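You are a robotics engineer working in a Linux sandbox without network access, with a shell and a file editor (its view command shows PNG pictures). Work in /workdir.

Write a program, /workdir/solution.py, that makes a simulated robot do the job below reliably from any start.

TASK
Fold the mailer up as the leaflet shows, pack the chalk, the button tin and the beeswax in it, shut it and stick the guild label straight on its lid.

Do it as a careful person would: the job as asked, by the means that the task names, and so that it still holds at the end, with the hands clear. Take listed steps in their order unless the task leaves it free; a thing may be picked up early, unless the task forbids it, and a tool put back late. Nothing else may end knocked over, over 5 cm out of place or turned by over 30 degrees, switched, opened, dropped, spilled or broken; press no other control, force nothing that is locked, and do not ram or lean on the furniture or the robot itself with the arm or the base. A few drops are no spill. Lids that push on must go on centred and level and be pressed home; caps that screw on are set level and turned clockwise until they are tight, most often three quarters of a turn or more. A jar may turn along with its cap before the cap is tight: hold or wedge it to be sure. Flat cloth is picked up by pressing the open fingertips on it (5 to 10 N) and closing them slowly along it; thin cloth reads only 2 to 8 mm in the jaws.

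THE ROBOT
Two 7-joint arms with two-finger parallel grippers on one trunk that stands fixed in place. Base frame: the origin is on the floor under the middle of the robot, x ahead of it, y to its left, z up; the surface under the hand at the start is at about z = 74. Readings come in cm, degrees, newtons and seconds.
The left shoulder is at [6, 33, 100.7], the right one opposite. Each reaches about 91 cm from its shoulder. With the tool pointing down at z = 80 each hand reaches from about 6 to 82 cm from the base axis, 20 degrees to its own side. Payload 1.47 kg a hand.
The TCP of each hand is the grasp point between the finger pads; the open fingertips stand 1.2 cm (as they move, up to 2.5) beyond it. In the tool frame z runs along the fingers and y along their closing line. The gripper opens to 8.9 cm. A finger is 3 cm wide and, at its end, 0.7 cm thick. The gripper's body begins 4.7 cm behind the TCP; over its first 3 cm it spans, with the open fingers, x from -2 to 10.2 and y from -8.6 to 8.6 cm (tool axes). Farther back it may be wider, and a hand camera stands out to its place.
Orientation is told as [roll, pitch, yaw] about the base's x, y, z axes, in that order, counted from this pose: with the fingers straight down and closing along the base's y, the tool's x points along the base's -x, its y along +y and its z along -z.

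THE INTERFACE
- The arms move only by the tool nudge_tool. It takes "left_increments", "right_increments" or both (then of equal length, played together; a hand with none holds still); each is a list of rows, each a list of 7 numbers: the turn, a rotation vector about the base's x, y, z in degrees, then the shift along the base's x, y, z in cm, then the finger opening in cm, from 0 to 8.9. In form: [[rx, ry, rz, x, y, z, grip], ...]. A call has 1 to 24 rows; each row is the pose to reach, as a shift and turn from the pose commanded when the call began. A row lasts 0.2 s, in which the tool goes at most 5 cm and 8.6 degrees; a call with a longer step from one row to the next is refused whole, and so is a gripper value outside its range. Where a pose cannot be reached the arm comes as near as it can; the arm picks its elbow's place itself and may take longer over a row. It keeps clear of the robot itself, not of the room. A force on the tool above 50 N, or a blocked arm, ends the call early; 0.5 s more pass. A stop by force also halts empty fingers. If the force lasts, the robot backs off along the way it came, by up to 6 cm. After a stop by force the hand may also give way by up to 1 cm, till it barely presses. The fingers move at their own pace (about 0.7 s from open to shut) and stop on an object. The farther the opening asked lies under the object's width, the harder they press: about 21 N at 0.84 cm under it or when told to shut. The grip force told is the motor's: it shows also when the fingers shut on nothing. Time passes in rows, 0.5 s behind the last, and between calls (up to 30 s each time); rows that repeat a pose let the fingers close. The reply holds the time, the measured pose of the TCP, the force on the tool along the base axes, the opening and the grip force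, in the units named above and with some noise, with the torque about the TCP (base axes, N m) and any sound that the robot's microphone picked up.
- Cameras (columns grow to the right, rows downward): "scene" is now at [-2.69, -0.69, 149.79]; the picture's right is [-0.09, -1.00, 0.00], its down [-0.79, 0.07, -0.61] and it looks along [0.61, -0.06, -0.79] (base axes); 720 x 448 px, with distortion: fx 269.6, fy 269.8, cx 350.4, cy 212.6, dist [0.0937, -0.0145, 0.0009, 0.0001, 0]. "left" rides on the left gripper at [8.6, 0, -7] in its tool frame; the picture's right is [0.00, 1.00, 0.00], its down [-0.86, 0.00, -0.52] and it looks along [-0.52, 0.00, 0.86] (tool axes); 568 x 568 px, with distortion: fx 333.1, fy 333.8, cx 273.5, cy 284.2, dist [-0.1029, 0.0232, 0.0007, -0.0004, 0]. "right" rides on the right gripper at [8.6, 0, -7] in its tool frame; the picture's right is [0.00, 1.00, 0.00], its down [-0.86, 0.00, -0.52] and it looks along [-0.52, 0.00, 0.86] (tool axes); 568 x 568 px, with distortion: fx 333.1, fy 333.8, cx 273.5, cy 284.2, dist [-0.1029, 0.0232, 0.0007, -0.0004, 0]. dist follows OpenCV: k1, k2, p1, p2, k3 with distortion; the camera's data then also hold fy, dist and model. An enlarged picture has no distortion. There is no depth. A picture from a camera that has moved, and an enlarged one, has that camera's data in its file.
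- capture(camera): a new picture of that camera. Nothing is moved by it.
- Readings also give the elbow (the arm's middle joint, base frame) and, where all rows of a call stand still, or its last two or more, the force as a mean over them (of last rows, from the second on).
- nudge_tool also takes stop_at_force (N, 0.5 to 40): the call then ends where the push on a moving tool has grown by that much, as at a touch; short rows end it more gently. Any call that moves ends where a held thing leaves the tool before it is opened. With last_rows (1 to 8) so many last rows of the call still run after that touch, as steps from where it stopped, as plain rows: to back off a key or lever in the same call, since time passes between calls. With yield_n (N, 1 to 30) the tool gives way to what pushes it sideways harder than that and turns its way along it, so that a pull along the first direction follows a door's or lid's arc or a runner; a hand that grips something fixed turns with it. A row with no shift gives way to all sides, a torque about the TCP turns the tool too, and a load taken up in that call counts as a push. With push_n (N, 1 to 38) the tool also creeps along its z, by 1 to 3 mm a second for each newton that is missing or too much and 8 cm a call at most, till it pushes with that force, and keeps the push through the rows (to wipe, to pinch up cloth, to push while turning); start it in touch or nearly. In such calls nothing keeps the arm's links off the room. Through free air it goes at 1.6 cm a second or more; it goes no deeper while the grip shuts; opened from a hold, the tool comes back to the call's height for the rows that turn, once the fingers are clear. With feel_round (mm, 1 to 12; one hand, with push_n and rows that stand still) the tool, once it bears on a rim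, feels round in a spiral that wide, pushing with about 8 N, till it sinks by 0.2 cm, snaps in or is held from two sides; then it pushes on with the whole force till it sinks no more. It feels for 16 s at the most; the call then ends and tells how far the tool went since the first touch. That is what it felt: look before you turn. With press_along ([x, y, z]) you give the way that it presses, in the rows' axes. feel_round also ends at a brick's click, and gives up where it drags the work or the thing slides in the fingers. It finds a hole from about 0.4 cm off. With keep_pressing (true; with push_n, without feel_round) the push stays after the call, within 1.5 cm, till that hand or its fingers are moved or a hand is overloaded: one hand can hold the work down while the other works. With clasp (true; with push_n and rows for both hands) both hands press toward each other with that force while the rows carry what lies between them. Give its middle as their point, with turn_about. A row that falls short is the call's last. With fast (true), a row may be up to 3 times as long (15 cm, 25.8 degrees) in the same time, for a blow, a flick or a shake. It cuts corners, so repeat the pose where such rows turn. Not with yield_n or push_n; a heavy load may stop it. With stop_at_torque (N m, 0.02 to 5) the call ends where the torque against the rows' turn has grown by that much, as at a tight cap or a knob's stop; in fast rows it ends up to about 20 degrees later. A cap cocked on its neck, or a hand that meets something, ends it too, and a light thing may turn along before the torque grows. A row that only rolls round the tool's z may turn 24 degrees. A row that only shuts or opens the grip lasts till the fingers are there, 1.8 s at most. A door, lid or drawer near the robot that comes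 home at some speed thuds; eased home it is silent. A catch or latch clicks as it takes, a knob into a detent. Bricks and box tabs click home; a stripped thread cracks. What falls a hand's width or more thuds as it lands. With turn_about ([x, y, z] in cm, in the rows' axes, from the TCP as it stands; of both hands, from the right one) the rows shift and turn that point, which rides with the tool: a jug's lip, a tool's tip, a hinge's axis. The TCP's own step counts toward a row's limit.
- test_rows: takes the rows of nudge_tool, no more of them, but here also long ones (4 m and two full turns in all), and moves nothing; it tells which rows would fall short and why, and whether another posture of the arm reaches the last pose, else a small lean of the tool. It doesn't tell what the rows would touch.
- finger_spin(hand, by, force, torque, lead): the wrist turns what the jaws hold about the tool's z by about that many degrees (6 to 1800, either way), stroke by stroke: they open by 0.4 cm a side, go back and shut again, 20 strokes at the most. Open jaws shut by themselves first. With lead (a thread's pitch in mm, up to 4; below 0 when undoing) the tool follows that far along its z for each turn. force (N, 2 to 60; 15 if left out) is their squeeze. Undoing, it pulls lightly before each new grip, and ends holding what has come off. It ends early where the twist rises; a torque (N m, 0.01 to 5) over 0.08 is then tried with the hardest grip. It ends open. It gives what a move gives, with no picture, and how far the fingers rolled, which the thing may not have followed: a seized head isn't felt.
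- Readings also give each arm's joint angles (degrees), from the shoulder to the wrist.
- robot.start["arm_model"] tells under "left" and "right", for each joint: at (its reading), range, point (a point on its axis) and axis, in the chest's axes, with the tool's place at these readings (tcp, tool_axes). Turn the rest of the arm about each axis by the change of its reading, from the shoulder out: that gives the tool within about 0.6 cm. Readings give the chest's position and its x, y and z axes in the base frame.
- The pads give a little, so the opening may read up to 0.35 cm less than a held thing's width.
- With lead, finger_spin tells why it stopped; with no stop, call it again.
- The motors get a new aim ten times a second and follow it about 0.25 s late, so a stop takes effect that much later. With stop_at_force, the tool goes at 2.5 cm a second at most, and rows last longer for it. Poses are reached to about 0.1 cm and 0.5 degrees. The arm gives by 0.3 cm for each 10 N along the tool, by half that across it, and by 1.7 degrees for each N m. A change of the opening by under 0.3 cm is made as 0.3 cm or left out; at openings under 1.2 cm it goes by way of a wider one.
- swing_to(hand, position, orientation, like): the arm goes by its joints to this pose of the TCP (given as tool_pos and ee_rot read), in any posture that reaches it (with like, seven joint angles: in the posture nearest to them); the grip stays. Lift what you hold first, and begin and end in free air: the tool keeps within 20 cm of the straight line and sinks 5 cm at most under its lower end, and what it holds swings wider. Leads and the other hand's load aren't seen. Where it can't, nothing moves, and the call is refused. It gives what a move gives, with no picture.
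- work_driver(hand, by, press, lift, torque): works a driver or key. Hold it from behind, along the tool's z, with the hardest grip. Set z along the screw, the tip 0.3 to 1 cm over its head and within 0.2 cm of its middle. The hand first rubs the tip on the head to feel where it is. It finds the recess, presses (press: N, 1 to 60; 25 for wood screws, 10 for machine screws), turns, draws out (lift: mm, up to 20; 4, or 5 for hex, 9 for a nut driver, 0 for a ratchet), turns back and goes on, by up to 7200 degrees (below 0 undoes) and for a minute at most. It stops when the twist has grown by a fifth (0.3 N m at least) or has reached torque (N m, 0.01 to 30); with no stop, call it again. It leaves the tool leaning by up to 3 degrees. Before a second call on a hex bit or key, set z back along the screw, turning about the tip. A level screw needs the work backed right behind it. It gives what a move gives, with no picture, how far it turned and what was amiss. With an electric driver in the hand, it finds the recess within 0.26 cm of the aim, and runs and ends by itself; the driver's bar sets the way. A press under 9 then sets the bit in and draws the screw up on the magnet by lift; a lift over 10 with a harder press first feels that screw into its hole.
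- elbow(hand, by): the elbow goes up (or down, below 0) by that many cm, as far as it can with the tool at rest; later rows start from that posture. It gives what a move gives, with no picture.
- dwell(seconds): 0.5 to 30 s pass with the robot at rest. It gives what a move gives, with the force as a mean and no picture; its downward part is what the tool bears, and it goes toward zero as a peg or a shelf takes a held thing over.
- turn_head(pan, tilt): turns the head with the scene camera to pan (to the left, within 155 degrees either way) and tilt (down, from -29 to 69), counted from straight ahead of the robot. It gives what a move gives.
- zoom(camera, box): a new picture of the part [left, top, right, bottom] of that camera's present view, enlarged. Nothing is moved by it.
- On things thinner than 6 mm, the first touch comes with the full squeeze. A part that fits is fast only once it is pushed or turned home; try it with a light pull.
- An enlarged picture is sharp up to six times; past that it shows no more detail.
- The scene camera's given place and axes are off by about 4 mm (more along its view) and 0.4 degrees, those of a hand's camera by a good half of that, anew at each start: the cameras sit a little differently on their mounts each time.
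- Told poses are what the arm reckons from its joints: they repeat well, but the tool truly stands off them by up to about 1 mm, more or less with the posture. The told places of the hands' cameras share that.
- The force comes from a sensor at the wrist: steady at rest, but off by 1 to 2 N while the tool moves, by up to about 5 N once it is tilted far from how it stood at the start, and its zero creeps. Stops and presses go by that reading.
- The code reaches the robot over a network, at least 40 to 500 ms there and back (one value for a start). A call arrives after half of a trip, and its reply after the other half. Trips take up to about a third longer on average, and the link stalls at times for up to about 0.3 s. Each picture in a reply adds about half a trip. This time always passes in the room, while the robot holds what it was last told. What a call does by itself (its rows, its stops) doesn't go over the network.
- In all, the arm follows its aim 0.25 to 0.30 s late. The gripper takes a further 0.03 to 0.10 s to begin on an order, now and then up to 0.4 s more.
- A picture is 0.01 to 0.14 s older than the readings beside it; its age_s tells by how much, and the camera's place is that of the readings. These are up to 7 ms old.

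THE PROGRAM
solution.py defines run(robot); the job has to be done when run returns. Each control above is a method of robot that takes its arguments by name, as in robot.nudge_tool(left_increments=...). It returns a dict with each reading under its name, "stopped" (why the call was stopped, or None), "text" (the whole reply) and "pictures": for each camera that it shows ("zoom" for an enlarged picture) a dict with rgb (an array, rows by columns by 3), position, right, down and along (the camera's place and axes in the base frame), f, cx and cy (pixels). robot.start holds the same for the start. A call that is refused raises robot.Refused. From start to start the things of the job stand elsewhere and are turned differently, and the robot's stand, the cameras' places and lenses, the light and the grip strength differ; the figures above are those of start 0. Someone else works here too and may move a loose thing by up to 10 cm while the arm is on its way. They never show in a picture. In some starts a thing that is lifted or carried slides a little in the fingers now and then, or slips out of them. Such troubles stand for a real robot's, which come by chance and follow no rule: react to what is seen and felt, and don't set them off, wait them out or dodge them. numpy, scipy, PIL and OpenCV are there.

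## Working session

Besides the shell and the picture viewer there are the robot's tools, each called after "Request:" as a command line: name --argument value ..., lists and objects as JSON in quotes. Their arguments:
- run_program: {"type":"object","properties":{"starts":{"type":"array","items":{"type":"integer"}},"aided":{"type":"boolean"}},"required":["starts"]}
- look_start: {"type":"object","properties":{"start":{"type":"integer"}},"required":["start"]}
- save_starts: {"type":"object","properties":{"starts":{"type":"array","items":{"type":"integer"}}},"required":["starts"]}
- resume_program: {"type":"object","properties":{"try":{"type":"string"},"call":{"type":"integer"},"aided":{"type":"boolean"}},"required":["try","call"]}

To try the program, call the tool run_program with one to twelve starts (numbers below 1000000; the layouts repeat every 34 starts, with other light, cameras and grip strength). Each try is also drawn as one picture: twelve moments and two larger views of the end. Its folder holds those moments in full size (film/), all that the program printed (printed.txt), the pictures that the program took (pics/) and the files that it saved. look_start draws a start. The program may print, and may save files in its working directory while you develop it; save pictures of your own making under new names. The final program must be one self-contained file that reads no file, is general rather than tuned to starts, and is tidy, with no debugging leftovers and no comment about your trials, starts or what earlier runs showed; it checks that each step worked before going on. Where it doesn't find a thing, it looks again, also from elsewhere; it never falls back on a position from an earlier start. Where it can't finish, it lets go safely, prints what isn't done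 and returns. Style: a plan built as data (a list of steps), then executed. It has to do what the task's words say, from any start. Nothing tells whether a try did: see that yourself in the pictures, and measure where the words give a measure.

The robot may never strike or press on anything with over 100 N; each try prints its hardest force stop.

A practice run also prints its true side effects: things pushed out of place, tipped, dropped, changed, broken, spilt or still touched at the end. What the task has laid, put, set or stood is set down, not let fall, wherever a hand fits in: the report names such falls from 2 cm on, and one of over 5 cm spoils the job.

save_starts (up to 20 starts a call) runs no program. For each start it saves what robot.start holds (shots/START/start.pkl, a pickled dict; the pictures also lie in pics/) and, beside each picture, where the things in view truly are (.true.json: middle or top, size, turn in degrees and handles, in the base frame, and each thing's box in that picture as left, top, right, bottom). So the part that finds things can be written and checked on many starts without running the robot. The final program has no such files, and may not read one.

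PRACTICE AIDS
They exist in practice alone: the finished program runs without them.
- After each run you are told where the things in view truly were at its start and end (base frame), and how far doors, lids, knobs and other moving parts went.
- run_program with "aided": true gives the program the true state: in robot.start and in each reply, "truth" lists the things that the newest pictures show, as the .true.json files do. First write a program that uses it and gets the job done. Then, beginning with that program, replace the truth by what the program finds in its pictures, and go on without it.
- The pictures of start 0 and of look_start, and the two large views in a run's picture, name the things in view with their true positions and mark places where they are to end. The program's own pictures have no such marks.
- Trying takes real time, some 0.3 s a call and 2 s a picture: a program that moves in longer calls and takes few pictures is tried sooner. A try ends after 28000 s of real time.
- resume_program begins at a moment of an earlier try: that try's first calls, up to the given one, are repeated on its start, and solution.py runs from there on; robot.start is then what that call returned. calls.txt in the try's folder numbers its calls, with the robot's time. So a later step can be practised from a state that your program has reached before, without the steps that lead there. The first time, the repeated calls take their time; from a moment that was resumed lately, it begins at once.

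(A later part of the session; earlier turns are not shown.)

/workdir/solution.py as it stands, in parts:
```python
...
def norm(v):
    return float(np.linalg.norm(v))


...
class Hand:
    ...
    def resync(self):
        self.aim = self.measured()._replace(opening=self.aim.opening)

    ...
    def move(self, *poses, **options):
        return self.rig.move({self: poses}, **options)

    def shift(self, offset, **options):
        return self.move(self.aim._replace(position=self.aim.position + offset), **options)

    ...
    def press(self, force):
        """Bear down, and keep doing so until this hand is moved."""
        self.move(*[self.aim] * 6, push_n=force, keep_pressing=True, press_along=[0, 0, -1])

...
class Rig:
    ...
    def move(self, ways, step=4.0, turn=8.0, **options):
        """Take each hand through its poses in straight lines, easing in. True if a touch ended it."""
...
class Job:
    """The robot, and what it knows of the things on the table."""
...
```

Request:
run_program --starts '[162,163,164,165,166,167,168,169,170,171,172,173]' --aided false

```text
start 162: the program ran to its end; ended at 837 s after 439 calls; force stops 0; side effects: none; picture: runs/090_start162/film.png
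truly, at the start (base frame, cm): mailer middle [62.0, 3.9, 74.1], turned 178.0 degrees; chalk middle [72.3, 23.1, 74.8], turned 8.0 degrees; mailer inside top [62.0, 3.5, 74.3], turned 178.0 degrees; button tin middle [43.2, 15.9, 74.8], turned -67.0 degrees; beeswax middle [49.1, 33.7, 74.8], turned -47.0 degrees; guild label middle [71.0, -28.6, 81.6], turned -92.0 degrees; mailer right lid wing middle [51.0, -12.0, 74.1], turned to 0.0 degrees (shut 90.0, open 0.0); mailer right back ear middle [50.5, -3.8, 74.1], turned to 0.0 degrees (shut 90.0, open 0.0); mailer lid middle [61.4, -12.3, 74.1], turned to -0.0 degrees (shut 90.0, open 0.0); mailer tuck flap middle [61.2, -20.0, 74.1], turned to -0.0 degrees (shut 90.0, open 0.0); mailer right inner wall middle [42.9, 4.5, 74.1], turned to -0.0 degrees (shut 90.0, open 0.0); mailer right wall top middle [46.2, 4.4, 74.1], turned to -0.0 degrees (shut 90.0, open 0.0); mailer right front ear middle [51.0, 12.3, 74.1], turned to -0.0 degrees (shut 90.0, open 0.0); mailer right outer wall middle [49.6, 4.3, 74.1], turned to -0.0 degrees (shut 90.0, open 0.0); mailer back wall middle [61.7, -4.3, 74.1], turned to -0.0 degrees (shut 90.0, open 0.0); mailer front wall middle [62.2, 12.1, 74.1], turned to 0.0 degrees (shut 90.0, open 0.0)
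truly, at the end (base frame, cm): mailer middle [45.3, 0.5, 74.1], turned -88.0 degrees; guild label middle [45.1, -0.5, 80.2], turned -88.0 degrees; mailer left wall top middle [44.9, 9.5, 80.2], turned to 92.7 degrees (shut 90.0, open 0.0); mailer right wall top middle [45.6, -8.6, 80.2], turned to 91.4 degrees (shut 90.0, open 0.0)
truly, parts that move: mailer right lid wing turns from 90 (shut) to 0 (open) degrees: 0 at the start, 0 to 162.9 on the way, 92.7 at the end; mailer right back ear turns from 90 (shut) to 0 (open) degrees: 0 at the start, -21 to 137 on the way, 89.5 at the end; mailer lid turns from 90 (shut) to 0 (open) degrees: -0 at the start, -1.4 to 91.5 on the way, 91.5 at the end; mailer tuck flap turns from 90 (shut) to 0 (open) degrees: -0 at the start, -0 to 115 on the way, 88.1 at the end; mailer right inner wall turns from 90 (shut) to 0 (open) degrees: -0 at the start, -0 to 115.5 on the way, 87.9 at the end; mailer right wall top turns from 90 (shut) to 0 (open) degrees: -0 at the start, -0 to 94 on the way, 91.4 at the end; mailer right front ear turns from 90 (shut) to 0 (open) degrees: -0 at the start, -27.9 to 142 on the way, 89.4 at the end; mailer right outer wall turns from 90 (shut) to 0 (open) degrees: -0 at the start, -0.2 to 90.4 on the way, 89.5 at the end
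The mailer is folded, packed, shut and labelled.

start 163: the program ran to its end; ended at 866 s after 426 calls; force stops 0; side effects: none; picture: runs/090_start163/film.png
truly, at the start (base frame, cm): mailer middle [60.8, -7.5, 74.1], turned -110.0 degrees; chalk middle [53.0, 30.2, 74.8], turned 120.0 degrees; mailer inside top [61.2, -7.7, 74.3], turned -110.0 degrees; button tin middle [55.1, 15.5, 74.8], turned -129.0 degrees; beeswax middle [71.8, 18.0, 74.8], turned -111.0 degrees; guild label middle [65.6, -43.4, 81.6], turned -66.0 degrees; mailer left front ear middle [57.1, 5.8, 74.1], turned to -0.0 degrees (shut 90.0, open 0.0); mailer front wall middle [53.2, -4.7, 74.1], turned to 0.0 degrees (shut 90.0, open 0.0); mailer right front ear middle [49.4, -15.3, 74.1], turned to -0.0 degrees (shut 90.0, open 0.0); mailer right inner wall middle [54.3, -25.4, 74.1], turned to -0.0 degrees (shut 90.0, open 0.0); mailer right wall top middle [55.4, -22.4, 74.1], turned to -0.0 degrees (shut 90.0, open 0.0); mailer right outer wall middle [56.6, -19.2, 74.1], turned to -0.0 degrees (shut 90.0, open 0.0); mailer left wall top middle [66.3, 7.3, 74.1], turned to -0.0 degrees (shut 90.0, open 0.0); mailer left outer wall middle [65.1, 4.1, 74.1], turned to -0.0 degrees (shut 90.0, open 0.0); mailer left inner wall middle [67.4, 10.4, 74.1], turned to -0.0 degrees (shut 90.0, open 0.0); mailer right back ear middle [64.5, -20.9, 74.1], turned to 0.0 degrees (shut 90.0, open 0.0)
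truly, at the end (base frame, cm): mailer middle [48.9, 0.8, 74.1], turned -92.0 degrees; guild label middle [48.6, -0.1, 80.2], turned -93.0 degrees; mailer left wall top middle [49.2, 9.8, 80.2], turned to 92.9 degrees (shut 90.0, open 0.0)
truly, parts that move: mailer left front ear turns from 90 (shut) to 0 (open) degrees: -0 at the start, -26.3 to 153.1 on the way, 89.4 at the end; mailer front wall turns from 90 (shut) to 0 (open) degrees: 0 at the start, 0 to 146 on the way, 89.2 at the end; mailer right front ear turns from 90 (shut) to 0 (open) degrees: -0 at the start, -26.3 to 144 on the way, 89.4 at the end; mailer right inner wall turns from 90 (shut) to 0 (open) degrees: -0 at the start, -0 to 115.8 on the way, 89 at the end; mailer right wall top turns from 90 (shut) to 0 (open) degrees: -0 at the start, -0 to 93.3 on the way, 90.3 at the end; mailer right outer wall turns from 90 (shut) to 0 (open) degrees: -0 at the start, -0.1 to 90.4 on the way, 89.5 at the end; mailer left wall top turns from 90 (shut) to 0 (open) degrees: -0 at the start, -0 to 98.9 on the way, 92.9 at the end; mailer left outer wall turns from 90 (shut) to 0 (open) degrees: -0 at the start, -0 to 90.4 on the way, 89.6 at the end
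The mailer is folded, packed, shut and labelled.

start 164: the program ran to its end; ended at 892 s after 434 calls; force stops 0; side effects: none; picture: runs/090_start164/film.png
truly, at the start (base frame, cm): mailer middle [53.1, -5.9, 74.1], turned 29.0 degrees; chalk middle [55.8, 25.4, 74.8], turned 130.0 degrees; mailer inside top [52.9, -5.6, 74.3], turned 29.0 degrees; button tin middle [44.2, 36.0, 74.8], turned 169.0 degrees; beeswax middle [73.3, 23.2, 74.8], turned 17.0 degrees; guild label middle [53.4, -38.8, 81.6], turned -118.0 degrees; mailer right lid wing middle [54.4, 13.3, 74.1], turned to 0.0 degrees (shut 90.0, open 0.0); mailer left front ear middle [47.2, -18.4, 74.1], turned to -0.0 degrees (shut 90.0, open 0.0); mailer left wall top middle [39.3, -13.6, 74.1], turned to -0.0 degrees (shut 90.0, open 0.0); mailer left inner wall middle [36.4, -15.1, 74.1], turned to -0.0 degrees (shut 90.0, open 0.0); mailer left outer wall middle [42.3, -11.9, 74.1], turned to -0.0 degrees (shut 90.0, open 0.0); mailer right back ear middle [59.1, 6.5, 74.1], turned to 0.0 degrees (shut 90.0, open 0.0); mailer tuck flap middle [41.6, 15.0, 74.1], turned to -0.0 degrees (shut 90.0, open 0.0); mailer lid middle [45.3, 8.3, 74.1], turned to -0.0 degrees (shut 90.0, open 0.0); mailer left back ear middle [39.4, -4.3, 74.1], turned to 0.0 degrees (shut 90.0, open 0.0); mailer front wall middle [57.1, -13.1, 74.1], turned to 0.0 degrees (shut 90.0, open 0.0)
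truly, at the end (base frame, cm): mailer middle [45.8, 1.0, 74.1], turned -91.0 degrees; guild label middle [45.8, -0.4, 80.2], turned -91.0 degrees; label feeder middle [58.1, -41.3, 77.7], turned -118.0 degrees; mailer left wall top middle [45.9, 10.1, 80.2], turned to 92.6 degrees (shut 90.0, open 0.0); mailer left front ear middle [43.0, 10.1, 77.1], turned to 89.4 degrees (shut 90.0, open 0.0)
truly, parts that move: mailer right lid wing turns from 90 (shut) to 0 (open) degrees: 0 at the start, 0 to 158.9 on the way, 90.7 at the end; mailer left front ear turns from 90 (shut) to 0 (open) degrees: -0 at the start, -26.5 to 155.8 on the way, 89.4 at the end; mailer left wall top turns from 90 (shut) to 0 (open) degrees: -0 at the start, -0 to 99.1 on the way, 92.6 at the end; mailer left inner wall turns from 90 (shut) to 0 (open) degrees: -0 at the start, -0 to 108.6 on the way, 86.7 at the end; mailer left outer wall turns from 90 (shut) to 0 (open) degrees: -0 at the start, -0 to 90.5 on the way, 89.6 at the end; mailer right back ear turns from 90 (shut) to 0 (open) degrees: 0 at the start, -22.3 to 136.3 on the way, 89.5 at the end; mailer tuck flap turns from 90 (shut) to 0 (open) degrees: -0 at the start, -1.2 to 115.1 on the way, 88.1 at the end; mailer lid turns from 90 (shut) to 0 (open) degrees: -0 at the start, -1.4 to 91.5 on the way, 91.5 at the end
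The mailer is folded, packed, shut and labelled.

start 165: the program ran to its end; ended at 724 s after 401 calls; force stops 0; side effects: none; picture: runs/090_start165/film.png
truly, at the start (base frame, cm): mailer middle [47.7, 6.0, 74.1], turned -91.0 degrees; chalk middle [74.9, 30.4, 74.8], turned 65.0 degrees; mailer inside top [48.1, 6.0, 74.3], turned -91.0 degrees; button tin middle [49.1, 35.9, 74.8], turned 16.0 degrees; beeswax middle [61.3, 28.0, 74.8], turned 2.0 degrees; guild label middle [71.7, -35.4, 81.6], turned -52.0 degrees; mailer right front ear middle [39.3, -5.0, 74.1], turned to -0.0 degrees (shut 90.0, open 0.0); mailer right outer wall middle [47.4, -6.4, 74.1], turned to -0.0 degrees (shut 90.0, open 0.0); mailer right wall top middle [47.3, -9.8, 74.1], turned to -0.0 degrees (shut 90.0, open 0.0); mailer right inner wall middle [47.2, -13.1, 74.1], turned to -0.0 degrees (shut 90.0, open 0.0); mailer left front ear middle [39.9, 17.5, 74.1], turned to -0.0 degrees (shut 90.0, open 0.0); mailer front wall middle [39.5, 6.2, 74.1], turned to -0.0 degrees (shut 90.0, open 0.0); mailer left wall top middle [48.1, 21.8, 74.1], turned to -0.0 degrees (shut 90.0, open 0.0); mailer left inner wall middle [48.2, 25.1, 74.1], turned to -0.0 degrees (shut 90.0, open 0.0); mailer left outer wall middle [48.0, 18.4, 74.1], turned to -0.0 degrees (shut 90.0, open 0.0); mailer right back ear middle [55.4, -5.5, 74.1], turned to 0.0 degrees (shut 90.0, open 0.0)
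truly, at the end (base frame, cm): mailer middle [45.4, 1.3, 74.1], turned -86.0 degrees; guild label middle [45.0, 0.5, 80.2], turned -85.0 degrees; mailer left wall top middle [44.7, 10.3, 80.2], turned to 93.0 degrees (shut 90.0, open 0.0); mailer left front ear middle [41.8, 10.0, 77.1], turned to 89.4 degrees (shut 90.0, open 0.0); mailer left outer wall middle [44.7, 10.6, 77.2], turned to 89.6 degrees (shut 90.0, open 0.0)
truly, parts that move: mailer right front ear turns from 90 (shut) to 0 (open) degrees: -0 at the start, -27.3 to 144.5 on the way, 89.4 at the end; mailer right outer wall turns from 90 (shut) to 0 (open) degrees: -0 at the start, -0.2 to 90.4 on the way, 89.5 at the end; mailer right wall top turns from 90 (shut) to 0 (open) degrees: -0 at the start, -0 to 93.8 on the way, 91.4 at the end; mailer right inner wall turns from 90 (shut) to 0 (open) degrees: -0 at the start, -0 to 120.5 on the way, 87.9 at the end; mailer left front ear turns from 90 (shut) to 0 (open) degrees: -0 at the start, -27.3 to 156.2 on the way, 89.4 at the end; mailer front wall turns from 90 (shut) to 0 (open) degrees: -0 at the start, -0 to 146.4 on the way, 89.2 at the end; mailer left wall top turns from 90 (shut) to 0 (open) degrees: -0 at the start, -0 to 98.8 on the way, 93 at the end; mailer left inner wall turns from 90 (shut) to 0 (open) degrees: -0 at the start, -0 to 108.5 on the way, 86.3 at the end
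The mailer is folded, packed, shut and labelled.

start 166: the program ran to its end; ended at 778 s after 423 calls; force stops 0; side effects: none; picture: runs/090_start166/film.png
truly, at the start (base frame, cm): mailer middle [53.2, -3.1, 74.1], turned -55.0 degrees; chalk middle [73.0, 23.7, 74.8], turned -20.0 degrees; mailer inside top [53.5, -2.9, 74.3], turned -55.0 degrees; button tin middle [49.3, 29.7, 74.8], turned -97.0 degrees; beeswax middle [58.1, 38.8, 74.8], turned -108.0 degrees; guild label middle [64.0, -34.5, 81.6], turned -68.0 degrees; mailer front wall middle [46.5, -7.8, 74.1], turned to 0.0 degrees (shut 90.0, open 0.0); mailer right front ear middle [53.1, -16.9, 74.1], turned to -0.0 degrees (shut 90.0, open 0.0); mailer left inner wall middle [42.3, 12.5, 74.1], turned to -0.0 degrees (shut 90.0, open 0.0); mailer left wall top middle [44.2, 9.8, 74.1], turned to -0.0 degrees (shut 90.0, open 0.0); mailer right outer wall middle [60.3, -13.2, 74.1], turned to -0.0 degrees (shut 90.0, open 0.0); mailer left front ear middle [40.2, 1.5, 74.1], turned to -0.0 degrees (shut 90.0, open 0.0); mailer right wall top middle [62.3, -16.0, 74.1], turned to -0.0 degrees (shut 90.0, open 0.0); mailer left outer wall middle [46.1, 7.1, 74.1], turned to -0.0 degrees (shut 90.0, open 0.0); mailer left back ear middle [53.4, 10.7, 74.1], turned to 0.0 degrees (shut 90.0, open 0.0); mailer right inner wall middle [64.2, -18.7, 74.1], turned to -0.0 degrees (shut 90.0, open 0.0)
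truly, at the end (base frame, cm): mailer middle [45.3, 1.0, 74.1], turned -86.0 degrees; guild label middle [45.2, 0.1, 80.2], turned -86.0 degrees; mailer left wall top middle [44.6, 10.0, 80.2], turned to 92.5 degrees (shut 90.0, open 0.0); mailer left front ear middle [41.7, 9.8, 77.1], turned to 89.4 degrees (shut 90.0, open 0.0); mailer left outer wall middle [44.6, 10.3, 77.2], turned to 89.6 degrees (shut 90.0, open 0.0)
truly, parts that move: mailer front wall turns from 90 (shut) to 0 (open) degrees: 0 at the start, 0 to 147.2 on the way, 89.2 at the end; mailer right front ear turns from 90 (shut) to 0 (open) degrees: -0 at the start, -28 to 144.6 on the way, 89.4 at the end; mailer left inner wall turns from 90 (shut) to 0 (open) degrees: -0 at the start, -0 to 109.2 on the way, 86.8 at the end; mailer left wall top turns from 90 (shut) to 0 (open) degrees: -0 at the start, -0 to 98.8 on the way, 92.5 at the end; mailer right outer wall turns from 90 (shut) to 0 (open) degrees: -0 at the start, -0.1 to 90.4 on the way, 89.5 at the end; mailer left front ear turns from 90 (shut) to 0 (open) degrees: -0 at the start, -28 to 153.8 on the way, 89.4 at the end; mailer right wall top turns from 90 (shut) to 0 (open) degrees: -0 at the start, -0 to 93.9 on the way, 91.1 at the end; mailer left outer wall turns from 90 (shut) to 0 (open) degrees: -0 at the start, -0 to 90.4 on the way, 89.6 at the end
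The mailer is folded, packed, shut and labelled.

start 167: the program ran to its end; ended at 717 s after 430 calls; force stops 0; side effects: none; picture: runs/090_start167/film.png
truly, at the start (base frame, cm): mailer middle [57.4, -5.3, 74.1], turned -118.0 degrees; chalk middle [65.5, 28.9, 74.8], turned 102.0 degrees; mailer inside top [57.8, -5.5, 74.3], turned -118.0 degrees; button tin middle [55.0, 30.9, 74.8], turned 92.0 degrees; beeswax middle [77.8, 11.7, 74.8], turned 39.0 degrees; guild label middle [57.1, -34.0, 81.6], turned -54.0 degrees; mailer left front ear middle [55.7, 8.4, 74.1], turned to -0.0 degrees (shut 90.0, open 0.0); mailer right front ear middle [45.0, -11.4, 74.1], turned to -0.0 degrees (shut 90.0, open 0.0); mailer right outer wall middle [51.5, -16.2, 74.1], turned to -0.0 degrees (shut 90.0, open 0.0); mailer right wall top middle [49.9, -19.2, 74.1], turned to -0.0 degrees (shut 90.0, open 0.0); mailer left inner wall middle [66.5, 11.5, 74.1], turned to -0.0 degrees (shut 90.0, open 0.0); mailer right inner wall middle [48.4, -22.1, 74.1], turned to -0.0 degrees (shut 90.0, open 0.0); mailer left wall top middle [64.9, 8.6, 74.1], turned to -0.0 degrees (shut 90.0, open 0.0); mailer left outer wall middle [63.3, 5.6, 74.1], turned to -0.0 degrees (shut 90.0, open 0.0); mailer front wall middle [50.2, -1.5, 74.1], turned to 0.0 degrees (shut 90.0, open 0.0); mailer right back ear middle [59.2, -19.1, 74.1], turned to 0.0 degrees (shut 90.0, open 0.0)
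truly, at the end (base frame, cm): mailer middle [46.4, 7.2, 74.1], turned -89.0 degrees; guild label middle [46.3, 6.0, 80.2], turned -89.0 degrees; mailer left wall top middle [46.1, 16.2, 80.2], turned to 92.9 degrees (shut 90.0, open 0.0); mailer left front ear middle [43.2, 16.1, 77.1], turned to 89.4 degrees (shut 90.0, open 0.0); mailer left outer wall middle [46.1, 16.5, 77.2], turned to 89.6 degrees (shut 90.0, open 0.0); label feeder middle [61.4, -31.0, 77.7], turned -54.0 degrees; mailer left lid wing middle [46.3, 15.4, 77.8], turned to 89.0 degrees (shut 90.0, open 0.0); mailer left inner wall middle [46.1, 15.8, 77.2], turned to 86.4 degrees (shut 90.0, open 0.0)
truly, parts that move: mailer left front ear turns from 90 (shut) to 0 (open) degrees: -0 at the start, -27 to 149 on the way, 89.4 at the end; mailer right front ear turns from 90 (shut) to 0 (open) degrees: -0 at the start, -27 to 143 on the way, 89.4 at the end; mailer right outer wall turns from 90 (shut) to 0 (open) degrees: -0 at the start, -0.2 to 90.4 on the way, 89.5 at the end; mailer right wall top turns from 90 (shut) to 0 (open) degrees: -0 at the start, -0 to 93.8 on the way, 91.2 at the end; mailer left inner wall turns from 90 (shut) to 0 (open) degrees: -0 at the start, -0 to 109.5 on the way, 86.4 at the end; mailer right inner wall turns from 90 (shut) to 0 (open) degrees: -0 at the start, -0 to 121.6 on the way, 88.1 at the end; mailer left wall top turns from 90 (shut) to 0 (open) degrees: -0 at the start, -0 to 99 on the way, 92.9 at the end; mailer left outer wall turns from 90 (shut) to 0 (open) degrees: -0 at the start, -0 to 90.4 on the way, 89.6 at the end
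The mailer is folded, packed, shut and labelled.

start 168: the program ran to its end; ended at 680 s after 427 calls; force stops 0; side effects: none; picture: runs/090_start168/film.png
truly, at the start (base frame, cm): mailer middle [51.1, -4.8, 74.1], turned -112.0 degrees; chalk middle [53.2, 36.3, 74.8], turned -64.0 degrees; mailer inside top [51.4, -4.9, 74.3], turned -112.0 degrees; button tin middle [44.5, 22.9, 74.8], turned 135.0 degrees; beeswax middle [74.4, 26.6, 74.8], turned -96.0 degrees; guild label middle [62.7, -33.0, 81.6], turned -67.0 degrees; mailer right outer wall middle [46.5, -16.3, 74.1], turned to -0.0 degrees (shut 90.0, open 0.0); mailer right front ear middle [39.4, -12.2, 74.1], turned to -0.0 degrees (shut 90.0, open 0.0); mailer right wall top middle [45.3, -19.4, 74.1], turned to -0.0 degrees (shut 90.0, open 0.0); mailer front wall middle [43.5, -1.7, 74.1], turned to 0.0 degrees (shut 90.0, open 0.0); mailer right inner wall middle [44.0, -22.5, 74.1], turned to -0.0 degrees (shut 90.0, open 0.0); mailer right back ear middle [54.4, -18.2, 74.1], turned to 0.0 degrees (shut 90.0, open 0.0); mailer back wall middle [58.7, -7.8, 74.1], turned to -0.0 degrees (shut 90.0, open 0.0); mailer right lid wing middle [62.3, -20.4, 74.1], turned to 0.0 degrees (shut 90.0, open 0.0); mailer left inner wall middle [58.1, 13.0, 74.1], turned to -0.0 degrees (shut 90.0, open 0.0); mailer left front ear middle [47.7, 8.7, 74.1], turned to -0.0 degrees (shut 90.0, open 0.0)
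truly, at the end (base frame, cm): mailer middle [45.8, 1.1, 74.1], turned -89.0 degrees; guild label middle [45.8, 0.4, 80.2], turned -90.0 degrees; mailer left wall top middle [45.6, 10.1, 80.2], turned to 92.6 degrees (shut 90.0, open 0.0); mailer left front ear middle [42.7, 10.1, 77.1], turned to 89.4 degrees (shut 90.0, open 0.0)
truly, parts that move: mailer right outer wall turns from 90 (shut) to 0 (open) degrees: -0 at the start, -0.1 to 90.4 on the way, 89.5 at the end; mailer right front ear turns from 90 (shut) to 0 (open) degrees: -0 at the start, -27.9 to 145.4 on the way, 89.4 at the end; mailer right wall top turns from 90 (shut) to 0 (open) degrees: -0 at the start, -0 to 93.8 on the way, 91.1 at the end; mailer front wall turns from 90 (shut) to 0 (open) degrees: 0 at the start, 0 to 147 on the way, 89.2 at the end; mailer right inner wall turns from 90 (shut) to 0 (open) degrees: -0 at the start, -0 to 121.2 on the way, 88.2 at the end; mailer right back ear turns from 90 (shut) to 0 (open) degrees: 0 at the start, -22.7 to 138 on the way, 89.5 at the end; mailer back wall turns from 90 (shut) to 0 (open) degrees: -0 at the start, -0 to 146.6 on the way, 91.2 at the end; mailer right lid wing turns from 90 (shut) to 0 (open) degrees: 0 at the start, 0 to 156.4 on the way, 89 at the end
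The mailer is folded, packed, shut and labelled.

start 169: the program ran to its end; ended at 767 s after 459 calls; force stops 0; side effects: none; picture: runs/090_start169/film.png
truly, at the start (base frame, cm): mailer middle [64.7, -16.5, 74.1], turned 57.0 degrees; chalk middle [58.3, 12.8, 74.8], turned 86.0 degrees; mailer inside top [64.4, -16.3, 74.3], turned 57.0 degrees; button tin middle [48.6, 29.1, 74.8], turned -52.0 degrees; beeswax middle [69.6, 13.0, 74.8], turned 34.0 degrees; guild label middle [47.6, -47.0, 81.6], turned -112.0 degrees; mailer left lid wing middle [45.4, -16.4, 74.1], turned to 0.0 degrees (shut 90.0, open 0.0); mailer tuck flap middle [44.7, -3.4, 74.1], turned to -0.0 degrees (shut 90.0, open 0.0); mailer right lid wing middle [56.9, 1.1, 74.1], turned to 0.0 degrees (shut 90.0, open 0.0); mailer left back ear middle [51.8, -21.5, 74.1], turned to 0.0 degrees (shut 90.0, open 0.0); mailer lid middle [51.1, -7.6, 74.1], turned to -0.0 degrees (shut 90.0, open 0.0); mailer back wall middle [57.9, -12.0, 74.1], turned to -0.0 degrees (shut 90.0, open 0.0); mailer left wall top middle [56.1, -29.7, 74.1], turned to -0.0 degrees (shut 90.0, open 0.0); mailer left outer wall middle [57.9, -26.9, 74.1], turned to -0.0 degrees (shut 90.0, open 0.0); mailer left inner wall middle [54.3, -32.5, 74.1], turned to -0.0 degrees (shut 90.0, open 0.0); mailer right back ear middle [64.2, -2.7, 74.1], turned to 0.0 degrees (shut 90.0, open 0.0)
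truly, at the end (base frame, cm): mailer middle [45.4, 1.1, 74.1], turned -89.0 degrees; guild label middle [45.2, -0.1, 80.2], turned -88.0 degrees; label feeder middle [52.5, -48.9, 77.7], turned -112.0 degrees; mailer left wall top middle [45.3, 10.1, 80.2], turned to 92.9 degrees (shut 90.0, open 0.0); mailer left front ear middle [42.4, 10.0, 77.1], turned to 89.4 degrees (shut 90.0, open 0.0); mailer left outer wall middle [45.3, 10.4, 77.2], turned to 89.6 degrees (shut 90.0, open 0.0)
truly, parts that move: mailer left lid wing turns from 90 (shut) to 0 (open) degrees: 0 at the start, 0 to 158.1 on the way, 89 at the end; mailer tuck flap turns from 90 (shut) to 0 (open) degrees: -0 at the start, -0.1 to 115 on the way, 88.1 at the end; mailer right lid wing turns from 90 (shut) to 0 (open) degrees: 0 at the start, 0 to 157 on the way, 89 at the end; mailer left back ear turns from 90 (shut) to 0 (open) degrees: 0 at the start, -21.5 to 147.1 on the way, 89.5 at the end; mailer lid turns from 90 (shut) to 0 (open) degrees: -0 at the start, -1.4 to 91.5 on the way, 91.5 at the end; mailer back wall turns from 90 (shut) to 0 (open) degrees: -0 at the start, -0 to 146.1 on the way, 91.2 at the end; mailer left wall top turns from 90 (shut) to 0 (open) degrees: -0 at the start, -0 to 98.3 on the way, 92.9 at the end; mailer left outer wall turns from 90 (shut) to 0 (open) degrees: -0 at the start, -0 to 90.4 on the way, 89.6 at the end
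The mailer is folded, packed, shut and labelled.

start 170: the program ran to its end; ended at 754 s after 456 calls; force stops 1, the hardest at 50 N; side effects: none; picture: runs/090_start170/film.png
truly, at the start (base frame, cm): mailer middle [55.6, -10.1, 74.1], turned -36.0 degrees; chalk middle [67.1, 31.0, 74.8], turned -11.0 degrees; mailer inside top [55.8, -9.7, 74.3], turned -36.0 degrees; button tin middle [46.9, 18.7, 74.8], turned 77.0 degrees; beeswax middle [52.4, 32.5, 74.8], turned 145.0 degrees; guild label middle [62.0, -37.9, 81.6], turned -72.0 degrees; mailer right front ear middle [60.0, -23.2, 74.1], turned to -0.0 degrees (shut 90.0, open 0.0); mailer front wall middle [50.8, -16.7, 74.1], turned to 0.0 degrees (shut 90.0, open 0.0); label feeder middle [67.1, -36.3, 77.7], turned -72.0 degrees; mailer right outer wall middle [65.7, -17.3, 74.1], turned to -0.0 degrees (shut 90.0, open 0.0); mailer right wall top middle [68.4, -19.3, 74.1], turned to -0.0 degrees (shut 90.0, open 0.0); mailer right inner wall middle [71.1, -21.2, 74.1], turned to -0.0 degrees (shut 90.0, open 0.0); mailer left front ear middle [41.8, -10.0, 74.1], turned to -0.0 degrees (shut 90.0, open 0.0); mailer right back ear middle [69.4, -10.1, 74.1], turned to 0.0 degrees (shut 90.0, open 0.0); mailer back wall middle [60.4, -3.4, 74.1], turned to -0.0 degrees (shut 90.0, open 0.0); mailer left outer wall middle [45.5, -2.8, 74.1], turned to -0.0 degrees (shut 90.0, open 0.0)
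truly, at the end (base frame, cm): mailer middle [45.8, 1.2, 74.1], turned -91.0 degrees; guild label middle [45.6, 0.1, 80.2], turned -92.0 degrees; mailer left wall top middle [46.0, 10.2, 80.2], turned to 93.1 degrees (shut 90.0, open 0.0); label feeder middle [67.1, -36.3, 77.7], turned -72.0 degrees; mailer left front ear middle [43.1, 10.2, 77.1], turned to 89.4 degrees (shut 90.0, open 0.0)
truly, parts that move: mailer right front ear turns from 90 (shut) to 0 (open) degrees: -0 at the start, -27.9 to 145.9 on the way, 89.4 at the end; mailer front wall turns from 90 (shut) to 0 (open) degrees: 0 at the start, 0 to 147.1 on the way, 89.2 at the end; mailer right outer wall turns from 90 (shut) to 0 (open) degrees: -0 at the start, -0.2 to 90.4 on the way, 89.5 at the end; mailer right wall top turns from 90 (shut) to 0 (open) degrees: -0 at the start, -0 to 93.8 on the way, 90.8 at the end; mailer right inner wall turns from 90 (shut) to 0 (open) degrees: -0 at the start, -0 to 122.5 on the way, 88.6 at the end; mailer left front ear turns from 90 (shut) to 0 (open) degrees: -0 at the start, -27.9 to 153.3 on the way, 89.4 at the end; mailer right back ear turns from 90 (shut) to 0 (open) degrees: 0 at the start, -18.9 to 140.2 on the way, 89.5 at the end; mailer back wall turns from 90 (shut) to 0 (open) degrees: -0 at the start, -0 to 145.1 on the way, 91.2 at the end
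Trouble on trying to fold the front wall up: stopped in row 6 (left hand): the force on the tool passed its limit at 50 N (the readings are from after the stop); the commanded pose is now the measured one
The mailer is folded, packed, shut and labelled.

start 171: the program ran to its end; ended at 829 s after 442 calls; force stops 0; side effects: none; picture: runs/090_start171/film.png
truly, at the start (base frame, cm): mailer middle [56.4, -10.1, 74.1], turned -126.0 degrees; chalk middle [74.9, 15.7, 74.8], turned 89.0 degrees; mailer inside top [56.8, -10.4, 74.3], turned -126.0 degrees; button tin middle [56.9, 22.8, 74.8], turned -39.0 degrees; beeswax middle [81.5, 10.7, 74.8], turned -165.0 degrees; guild label middle [56.8, -37.8, 81.6], turned -94.0 degrees; mailer right front ear middle [43.3, -14.6, 74.1], turned to -0.0 degrees (shut 90.0, open 0.0); mailer right wall top middle [47.2, -23.0, 74.1], turned to -0.0 degrees (shut 90.0, open 0.0); mailer right outer wall middle [49.2, -20.2, 74.1], turned to -0.0 degrees (shut 90.0, open 0.0); mailer right inner wall middle [45.3, -25.7, 74.1], turned to -0.0 degrees (shut 90.0, open 0.0); mailer right back ear middle [56.4, -24.0, 74.1], turned to 0.0 degrees (shut 90.0, open 0.0); mailer front wall middle [49.8, -5.4, 74.1], turned to 0.0 degrees (shut 90.0, open 0.0); mailer back wall middle [63.1, -14.9, 74.1], turned to -0.0 degrees (shut 90.0, open 0.0); mailer right lid wing middle [63.6, -28.1, 74.1], turned to 0.0 degrees (shut 90.0, open 0.0); label feeder middle [62.1, -38.2, 77.7], turned -94.0 degrees; mailer left front ear middle [56.4, 3.7, 74.1], turned to -0.0 degrees (shut 90.0, open 0.0)
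truly, at the end (base frame, cm): mailer middle [48.1, 1.2, 74.1], turned -88.0 degrees; guild label middle [47.8, 0.4, 80.2], turned -86.0 degrees; label feeder middle [62.1, -38.2, 77.7], turned -95.0 degrees; mailer left wall top middle [47.7, 10.3, 80.2], turned to 92.7 degrees (shut 90.0, open 0.0)
truly, parts that move: mailer right front ear turns from 90 (shut) to 0 (open) degrees: -0 at the start, -24.8 to 140.5 on the way, 89.4 at the end; mailer right wall top turns from 90 (shut) to 0 (open) degrees: -0 at the start, -0 to 93.2 on the way, 90.3 at the end; mailer right outer wall turns from 90 (shut) to 0 (open) degrees: -0 at the start, -0.2 to 90.4 on the way, 89.5 at the end; mailer right inner wall turns from 90 (shut) to 0 (open) degrees: -0 at the start, -0 to 120.9 on the way, 89 at the end; mailer right back ear turns from 90 (shut) to 0 (open) degrees: 0 at the start, -19.7 to 139.2 on the way, 89.5 at the end; mailer front wall turns from 90 (shut) to 0 (open) degrees: 0 at the start, 0 to 145.5 on the way, 89.3 at the end; mailer back wall turns from 90 (shut) to 0 (open) degrees: -0 at the start, -0 to 145.4 on the way, 91.2 at the end; mailer right lid wing turns from 90 (shut) to 0 (open) degrees: 0 at the start, 0 to 158.1 on the way, 89.8 at the end
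The mailer is folded, packed, shut and labelled.

start 172: the program ran to its end; ended at 701 s after 408 calls; force stops 0; side effects: none; picture: runs/090_start172/film.png
truly, at the start (base frame, cm): mailer middle [52.9, 1.6, 74.1], turned -90.0 degrees; chalk middle [74.9, 25.7, 74.8], turned -118.0 degrees; mailer inside top [53.3, 1.6, 74.3], turned -90.0 degrees; button tin middle [59.6, 41.2, 74.8], turned 105.0 degrees; beeswax middle [65.1, 22.5, 74.8], turned -157.0 degrees; guild label middle [55.4, -39.6, 81.6], turned -74.0 degrees; mailer left inner wall middle [53.0, 20.7, 74.1], turned to -0.0 degrees (shut 90.0, open 0.0); mailer right front ear middle [44.7, -9.6, 74.1], turned to -0.0 degrees (shut 90.0, open 0.0); mailer left wall top middle [53.0, 17.4, 74.1], turned to -0.0 degrees (shut 90.0, open 0.0); mailer right inner wall middle [52.7, -17.5, 74.1], turned to -0.0 degrees (shut 90.0, open 0.0); mailer right wall top middle [52.7, -14.2, 74.1], turned to -0.0 degrees (shut 90.0, open 0.0); mailer right outer wall middle [52.8, -10.8, 74.1], turned to -0.0 degrees (shut 90.0, open 0.0); mailer left outer wall middle [53.0, 14.0, 74.1], turned to -0.0 degrees (shut 90.0, open 0.0); mailer left back ear middle [61.0, 12.8, 74.1], turned to 0.0 degrees (shut 90.0, open 0.0); mailer left lid wing middle [69.2, 11.9, 74.1], turned to 0.0 degrees (shut 90.0, open 0.0); mailer front wall middle [44.7, 1.6, 74.1], turned to 0.0 degrees (shut 90.0, open 0.0)
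truly, at the end (base frame, cm): mailer middle [45.4, 1.3, 74.1], turned -84.0 degrees; guild label middle [45.4, 0.4, 80.2], turned -83.0 degrees; label feeder middle [60.5, -38.1, 77.7], turned -74.0 degrees; mailer left wall top middle [44.4, 10.2, 80.2], turned to 92.7 degrees (shut 90.0, open 0.0); mailer left front ear middle [41.5, 9.9, 77.1], turned to 89.4 degrees (shut 90.0, open 0.0); mailer left outer wall middle [44.4, 10.6, 77.2], turned to 89.6 degrees (shut 90.0, open 0.0)
truly, parts that move: mailer left inner wall turns from 90 (shut) to 0 (open) degrees: -0 at the start, -0 to 109.5 on the way, 86.6 at the end; mailer right front ear turns from 90 (shut) to 0 (open) degrees: -0 at the start, -28.2 to 141.1 on the way, 89.4 at the end; mailer left wall top turns from 90 (shut) to 0 (open) degrees: -0 at the start, -0 to 98.6 on the way, 92.7 at the end; mailer right inner wall turns from 90 (shut) to 0 (open) degrees: -0 at the start, -0 to 118.6 on the way, 88.2 at the end; mailer right wall top turns from 90 (shut) to 0 (open) degrees: -0 at the start, -0 to 93.9 on the way, 91.1 at the end; mailer right outer wall turns from 90 (shut) to 0 (open) degrees: -0 at the start, -0.1 to 90.4 on the way, 89.5 at the end; mailer left outer wall turns from 90 (shut) to 0 (open) degrees: -0 at the start, -0 to 90.4 on the way, 89.6 at the end; mailer left back ear turns from 90 (shut) to 0 (open) degrees: 0 at the start, -21.6 to 144.7 on the way, 89.4 at the end
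The mailer is folded, packed, shut and labelled.

start 173: the program ran to its end; ended at 687 s after 429 calls; force stops 0; side effects: none; picture: runs/090_start173/film.png
truly, at the start (base frame, cm): mailer middle [54.0, -1.5, 74.1], turned -83.0 degrees; chalk middle [51.3, 28.7, 74.8], turned 144.0 degrees; mailer inside top [54.4, -1.5, 74.3], turned -83.0 degrees; button tin middle [70.1, 24.1, 74.8], turned 91.0 degrees; beeswax middle [74.5, 16.7, 74.8], turned 115.0 degrees; guild label middle [64.5, -30.7, 81.6], turned -118.0 degrees; mailer right front ear middle [47.5, -13.7, 74.1], turned to -0.0 degrees (shut 90.0, open 0.0); mailer right outer wall middle [55.6, -13.8, 74.1], turned to -0.0 degrees (shut 90.0, open 0.0); mailer right wall top middle [56.0, -17.2, 74.1], turned to -0.0 degrees (shut 90.0, open 0.0); mailer right inner wall middle [56.4, -20.5, 74.1], turned to -0.0 degrees (shut 90.0, open 0.0); mailer front wall middle [45.9, -2.5, 74.1], turned to 0.0 degrees (shut 90.0, open 0.0); mailer left inner wall middle [51.7, 17.4, 74.1], turned to -0.0 degrees (shut 90.0, open 0.0); mailer left wall top middle [52.1, 14.1, 74.1], turned to -0.0 degrees (shut 90.0, open 0.0); mailer left outer wall middle [52.5, 10.8, 74.1], turned to -0.0 degrees (shut 90.0, open 0.0); mailer left front ear middle [44.6, 8.6, 74.1], turned to -0.0 degrees (shut 90.0, open 0.0); mailer right back ear middle [63.5, -11.7, 74.1], turned to 0.0 degrees (shut 90.0, open 0.0)
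truly, at the end (base frame, cm): mailer middle [45.1, 0.2, 74.1], turned -89.0 degrees; guild label middle [44.7, -0.9, 80.2], turned -90.0 degrees; mailer left wall top middle [44.9, 9.2, 80.2], turned to 92.9 degrees (shut 90.0, open 0.0); mailer right wall top middle [45.3, -8.8, 80.2], turned to 90.7 degrees (shut 90.0, open 0.0)
truly, parts that move: mailer right front ear turns from 90 (shut) to 0 (open) degrees: -0 at the start, -27.3 to 144.4 on the way, 89.4 at the end; mailer right outer wall turns from 90 (shut) to 0 (open) degrees: -0 at the start, -0.2 to 90.4 on the way, 89.5 at the end; mailer right wall top turns from 90 (shut) to 0 (open) degrees: -0 at the start, -0 to 93.9 on the way, 90.7 at the end; mailer right inner wall turns from 90 (shut) to 0 (open) degrees: -0 at the start, -0 to 122.3 on the way, 88.7 at the end; mailer front wall turns from 90 (shut) to 0 (open) degrees: 0 at the start, 0 to 146.4 on the way, 89.3 at the end; mailer left inner wall turns from 90 (shut) to 0 (open) degrees: -0 at the start, -0 to 109.3 on the way, 86.4 at the end; mailer left wall top turns from 90 (shut) to 0 (open) degrees: -0 at the start, -0 to 99 on the way, 92.9 at the end; mailer left outer wall turns from 90 (shut) to 0 (open) degrees: -0 at the start, -0 to 90.4 on the way, 89.6 at the end
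The mailer is folded, packed, shut and labelled.
```

```bash
cd /workdir && dev/verify 090
```

```text
(no output)
```

View /tmp/s.png

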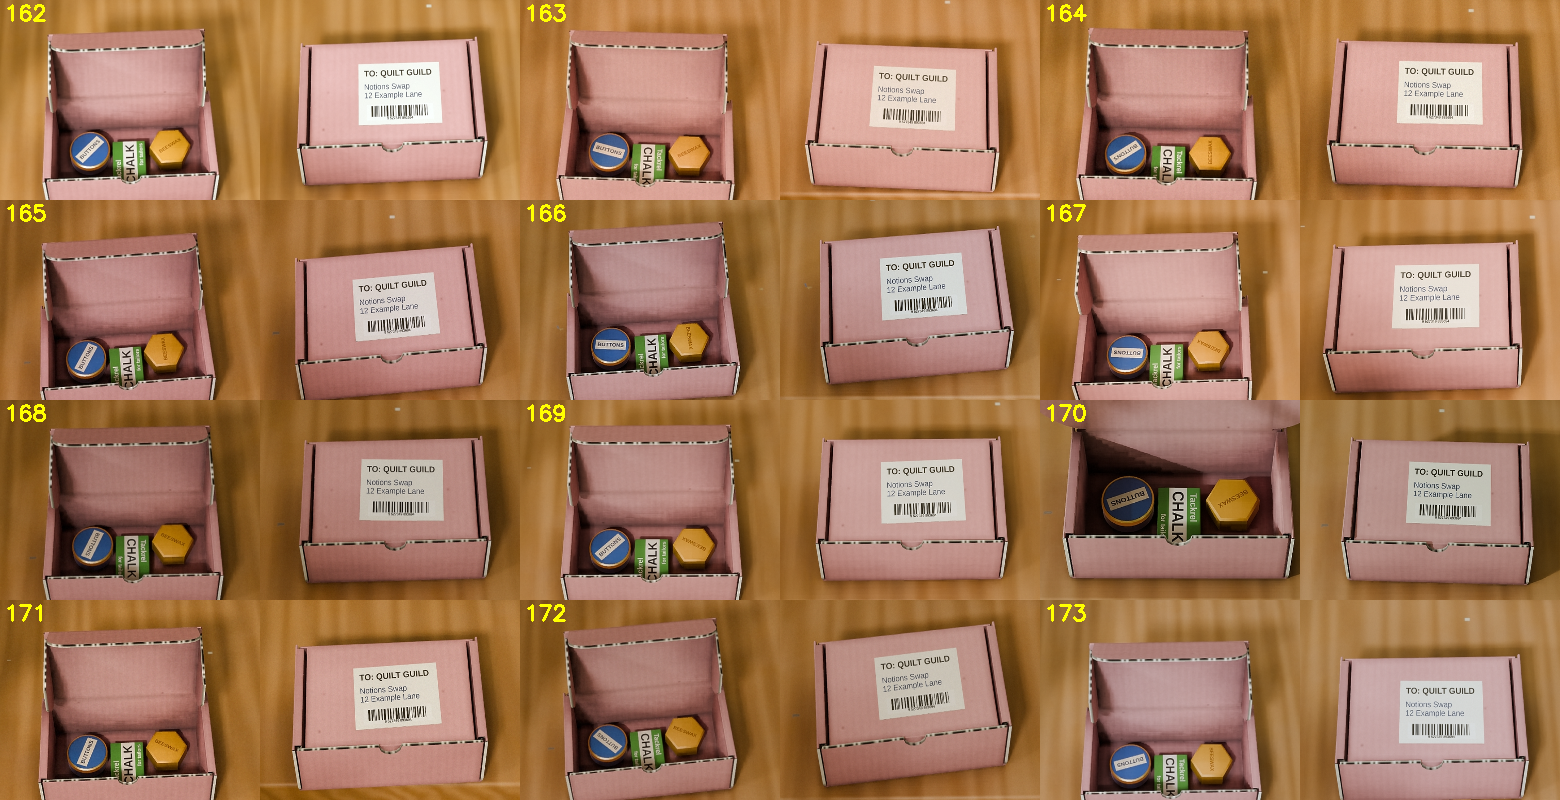

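```bash
cd /workdir && awk '{printf "%s:%s:%s ", $1,$2,substr($4,1,2)}' runs/090_start170/calls.txt | tr ' ' '\n' | sed -n '60,110p' | tr '\n' ' '; echo; grep -h "fold_front_wall:2[6-8] " runs/080_*/log.txt | sed 's/ [a-z]*=-*[0-9]*//g' | grep ":26" | cut -c1-80 | head -12
```

```text
60:109.5:zo 61:114.6:sw 62:116.8:sw 63:118.2:nu 64:118.3:zo 65:119.6:nu 66:121.8:nu 67:123.1:nu 68:124.9:nu 69:125.8:nu 70:127.9:sw 71:128.8:nu 72:131.1:sw 73:131.2:zo 74:135.4:sw 75:137.6:sw 76:139.0:nu 77:139.1:zo 78:140.2:nu 79:142.4:nu 80:143.4:nu 81:145.3:nu 82:145.4:zo 83:145.7:zo 84:146.0:zo 85:148.8:sw 86:150.1:nu 87:152.4:sw 88:155.3:nu 89:157.3:nu 90:158.4:nu 91:160.0:nu 92:161.6:nu 93:164.2:nu 94:165.5:nu 95:166.9:nu 96:167.8:nu 97:170.0:nu 98:170.1:zo 99:172.3:sw 100:174.1:nu 101:175.5:sw 102:176.5:nu 103:178.6:nu 104:181.0:nu 105:182.8:nu 106:185.9:nu 107:189.9:nu 108:193.5:dw 109:197.0:nu 110:198.0:nu 
75 t137 nu fold_front_wall:26  r(4.01,-10.58,0.47) F(-1,-1,-4) w0.00
89 t180 nu fold_front_wall:26  r(4.07,-10.59,0.44) F(0,-3,-4) w0.00
96 t190 nu fold_front_wall:26  r(4.06,-10.59,0.39) F(1,-3,-3) w0.00
91 t195 nu fold_front_wall:26  r(4.10,-10.57,0.41) F(1,-3,-3) w0.00
85 t164 nu fold_front_wall:26  r(4.03,-10.55,0.45) F(0,-2,-4) w0.00
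88 t182 nu fold_front_wall:26  r(4.03,-10.57,0.44) F(-0,-1,-4) w0.00
65 t155 nu fold_front_wall:26  r(4.01,-10.66,0.42) F(0,-4,-3) w0.00
80 t158 nu fold_front_wall:26  r(4.04,-10.88,-3.43) F(-0,-0,0) w0.00  >> stopped
126 t234 nu fold_front_wall:26  r(4.04,-10.57,0.40) F(-0,-3,-3) w0.00
89 t181 nu fold_front_wall:26  r(4.03,-10.58,0.46) F(-0,-2,-4) w0.00
89 t172 nu fold_front_wall:26  r(3.99,-10.56,0.46) F(1,-3,-4) w0.00
90 t170 nu fold_front_wall:26  r(4.07,-10.53,0.40) F(2,-4,-4) w0.00
```

```bash
cd /workdir && cp solution.py /tmp/solution_090.py && cat > dev/x4.py <<'EOF'


def run(robot):
    job = Job(robot); left = job.left; rig = job.rig
    left.aim = left.aim._replace(opening=4); home = left.aim
    log = open('log.txt', 'w', buffering=1)
    rng = np.random.default_rng(0)
    for name, forces in (('26', (26,)), ('12+26', (12, 26)), ('20', (20,))):
        stops, seen = 0, []
        for k in range(20):
            spot = home._replace(position=home.position + (*rng.uniform(-.3, .3, 2), rng.uniform(-.25, .05)))
            left.resync(); left.move(spot._replace(position=spot.position + (0, 0, 1.5))); left.move(spot)
            try:
                for f in forces: left.press(f)
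                got = [norm(left.force)]
                for _ in range(2):
                    job.right.move(*[job.right.aim] * 5); got.append(norm(left.force))
                seen.append(max(got))
            except Failed as e:
                stops += 1; print(name, k, str(e)[:70], left.force, left.width, file=log)
        print(name, 'stops', stops, 'forces', np.round(seen).astype(int).tolist(), file=log)
    left.resync(); left.shift((0, 0, 5))
EOF
cat src/*.py dev/x4.py > solution.py
```

```text
(no output)
```

Request:
resume_program --try "runs/090_start170" --call 88 --aided false

```text
start 170: the program ran to its end; ended at 637 s after 348 calls; force stops 0; side effects: none; picture: runs/091_start170/film.png
truly, at the start (base frame, cm): mailer middle [55.6, -10.1, 74.1], turned -36.0 degrees; chalk middle [67.1, 31.0, 74.8], turned -11.0 degrees; mailer inside top [55.8, -9.7, 74.3], turned -36.0 degrees; button tin middle [46.9, 18.7, 74.8], turned 77.0 degrees; beeswax middle [52.4, 32.5, 74.8], turned 145.0 degrees; guild label middle [62.0, -37.9, 81.6], turned -72.0 degrees; mailer right front ear middle [60.0, -23.2, 74.1], turned to -0.0 degrees (shut 90.0, open 0.0); mailer front wall middle [50.8, -16.7, 74.1], turned to 0.0 degrees (shut 90.0, open 0.0); label feeder middle [67.1, -36.3, 77.7], turned -72.0 degrees; mailer right outer wall middle [65.7, -17.3, 74.1], turned to -0.0 degrees (shut 90.0, open 0.0); mailer right wall top middle [68.4, -19.3, 74.1], turned to -0.0 degrees (shut 90.0, open 0.0); mailer right inner wall middle [71.1, -21.2, 74.1], turned to -0.0 degrees (shut 90.0, open 0.0); mailer left front ear middle [41.8, -10.0, 74.1], turned to -0.0 degrees (shut 90.0, open 0.0); mailer right back ear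 middle [69.4, -10.1, 74.1], turned to 0.0 degrees (shut 90.0, open 0.0); mailer back wall middle [60.4, -3.4, 74.1], turned to -0.0 degrees (shut 90.0, open 0.0); mailer left outer wall middle [45.5, -2.8, 74.1], turned to -0.0 degrees (shut 90.0, open 0.0)
truly, at the end (base frame, cm): mailer middle [46.6, 2.2, 74.2], turned -89.0 degrees; chalk middle [67.1, 31.0, 74.8], turned -11.0 degrees; mailer inside top [47.0, 2.2, 74.3], turned -89.0 degrees; button tin middle [44.4, 36.4, 74.8], turned 143.0 degrees; beeswax middle [53.2, 34.3, 74.8], turned 167.0 degrees; guild label middle [62.0, -37.9, 81.6], turned -72.0 degrees; mailer back wall middle [54.8, 2.4, 74.2], turned to 0.0 degrees (shut 90.0, open 0.0); mailer right outer wall middle [46.9, -10.2, 74.2], turned to 0.0 degrees (shut 90.0, open 0.0); mailer right back ear middle [54.9, -8.9, 74.2], turned to 0.2 degrees (shut 90.0, open 0.0); mailer right front ear middle [38.8, -9.2, 74.2], turned to 0.0 degrees (shut 90.0, open 0.0); mailer front wall middle [38.4, 2.0, 74.2], turned to 0.3 degrees (shut 90.0, open 0.0); mailer right wall top middle [46.9, -13.6, 74.2], turned to -0.0 degrees (shut 90.0, open 0.0); mailer lid middle [62.8, 2.6, 74.2], turned to -0.0 degrees (shut 90.0, open 0.0); mailer left back ear middle [54.4, 13.6, 74.2], turned to 0.2 degrees (shut 90.0, open 0.0); mailer left outer wall middle [46.3, 14.6, 74.2], turned to 0.0 degrees (shut 90.0, open 0.0); mailer right inner wall middle [47.0, -16.9, 74.2], turned to -0.0 degrees (shut 90.0, open 0.0)
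truly, parts that move: mailer right front ear turns from 90 (shut) to 0 (open) degrees: -0 at the start, -0 to -0 on the way, 0 at the end; mailer front wall turns from 90 (shut) to 0 (open) degrees: 0 at the start, 0 to 0.3 on the way, 0.3 at the end; mailer right outer wall turns from 90 (shut) to 0 (open) degrees: -0 at the start, -0 to 0.1 on the way, 0 at the end; mailer right wall top turns from 90 (shut) to 0 (open) degrees: -0 at the start, -0 to 0.1 on the way, -0 at the end; mailer right inner wall turns from 90 (shut) to 0 (open) degrees: -0 at the start, -0 to -0 on the way, -0 at the end; mailer left front ear turns from 90 (shut) to 0 (open) degrees: -0 at the start, -0 to 0.2 on the way, 0.2 at the end; mailer right back ear turns from 90 (shut) to 0 (open) degrees: 0 at the start, 0 to 0.2 on the way, 0.2 at the end; mailer back wall turns from 90 (shut) to 0 (open) degrees: -0 at the start, -0 to 0.1 on the way, 0 at the end
```

```bash
cd /workdir && dev/mk && md5sum solution.py; cat $(ls -d runs/* | tail -1)/log.txt
```

```text
built
643726edf962c6e988b8e8ab9ebb60e3  solution.py
26 stops 0 forces [28, 28, 28, 28, 28, 27, 29, 27, 27, 28, 29, 28, 28, 28, 28, 28, 28, 27, 28, 29]
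12+26 stops 0 forces [27, 28, 28, 28, 27, 26, 27, 27, 28, 28, 29, 28, 28, 28, 29, 28, 28, 28, 27, 28]
20 stops 0 forces [21, 21, 22, 22, 22, 21, 21, 22, 22, 21, 21, 22, 21, 22, 21, 21, 22, 21, 21, 20]
```

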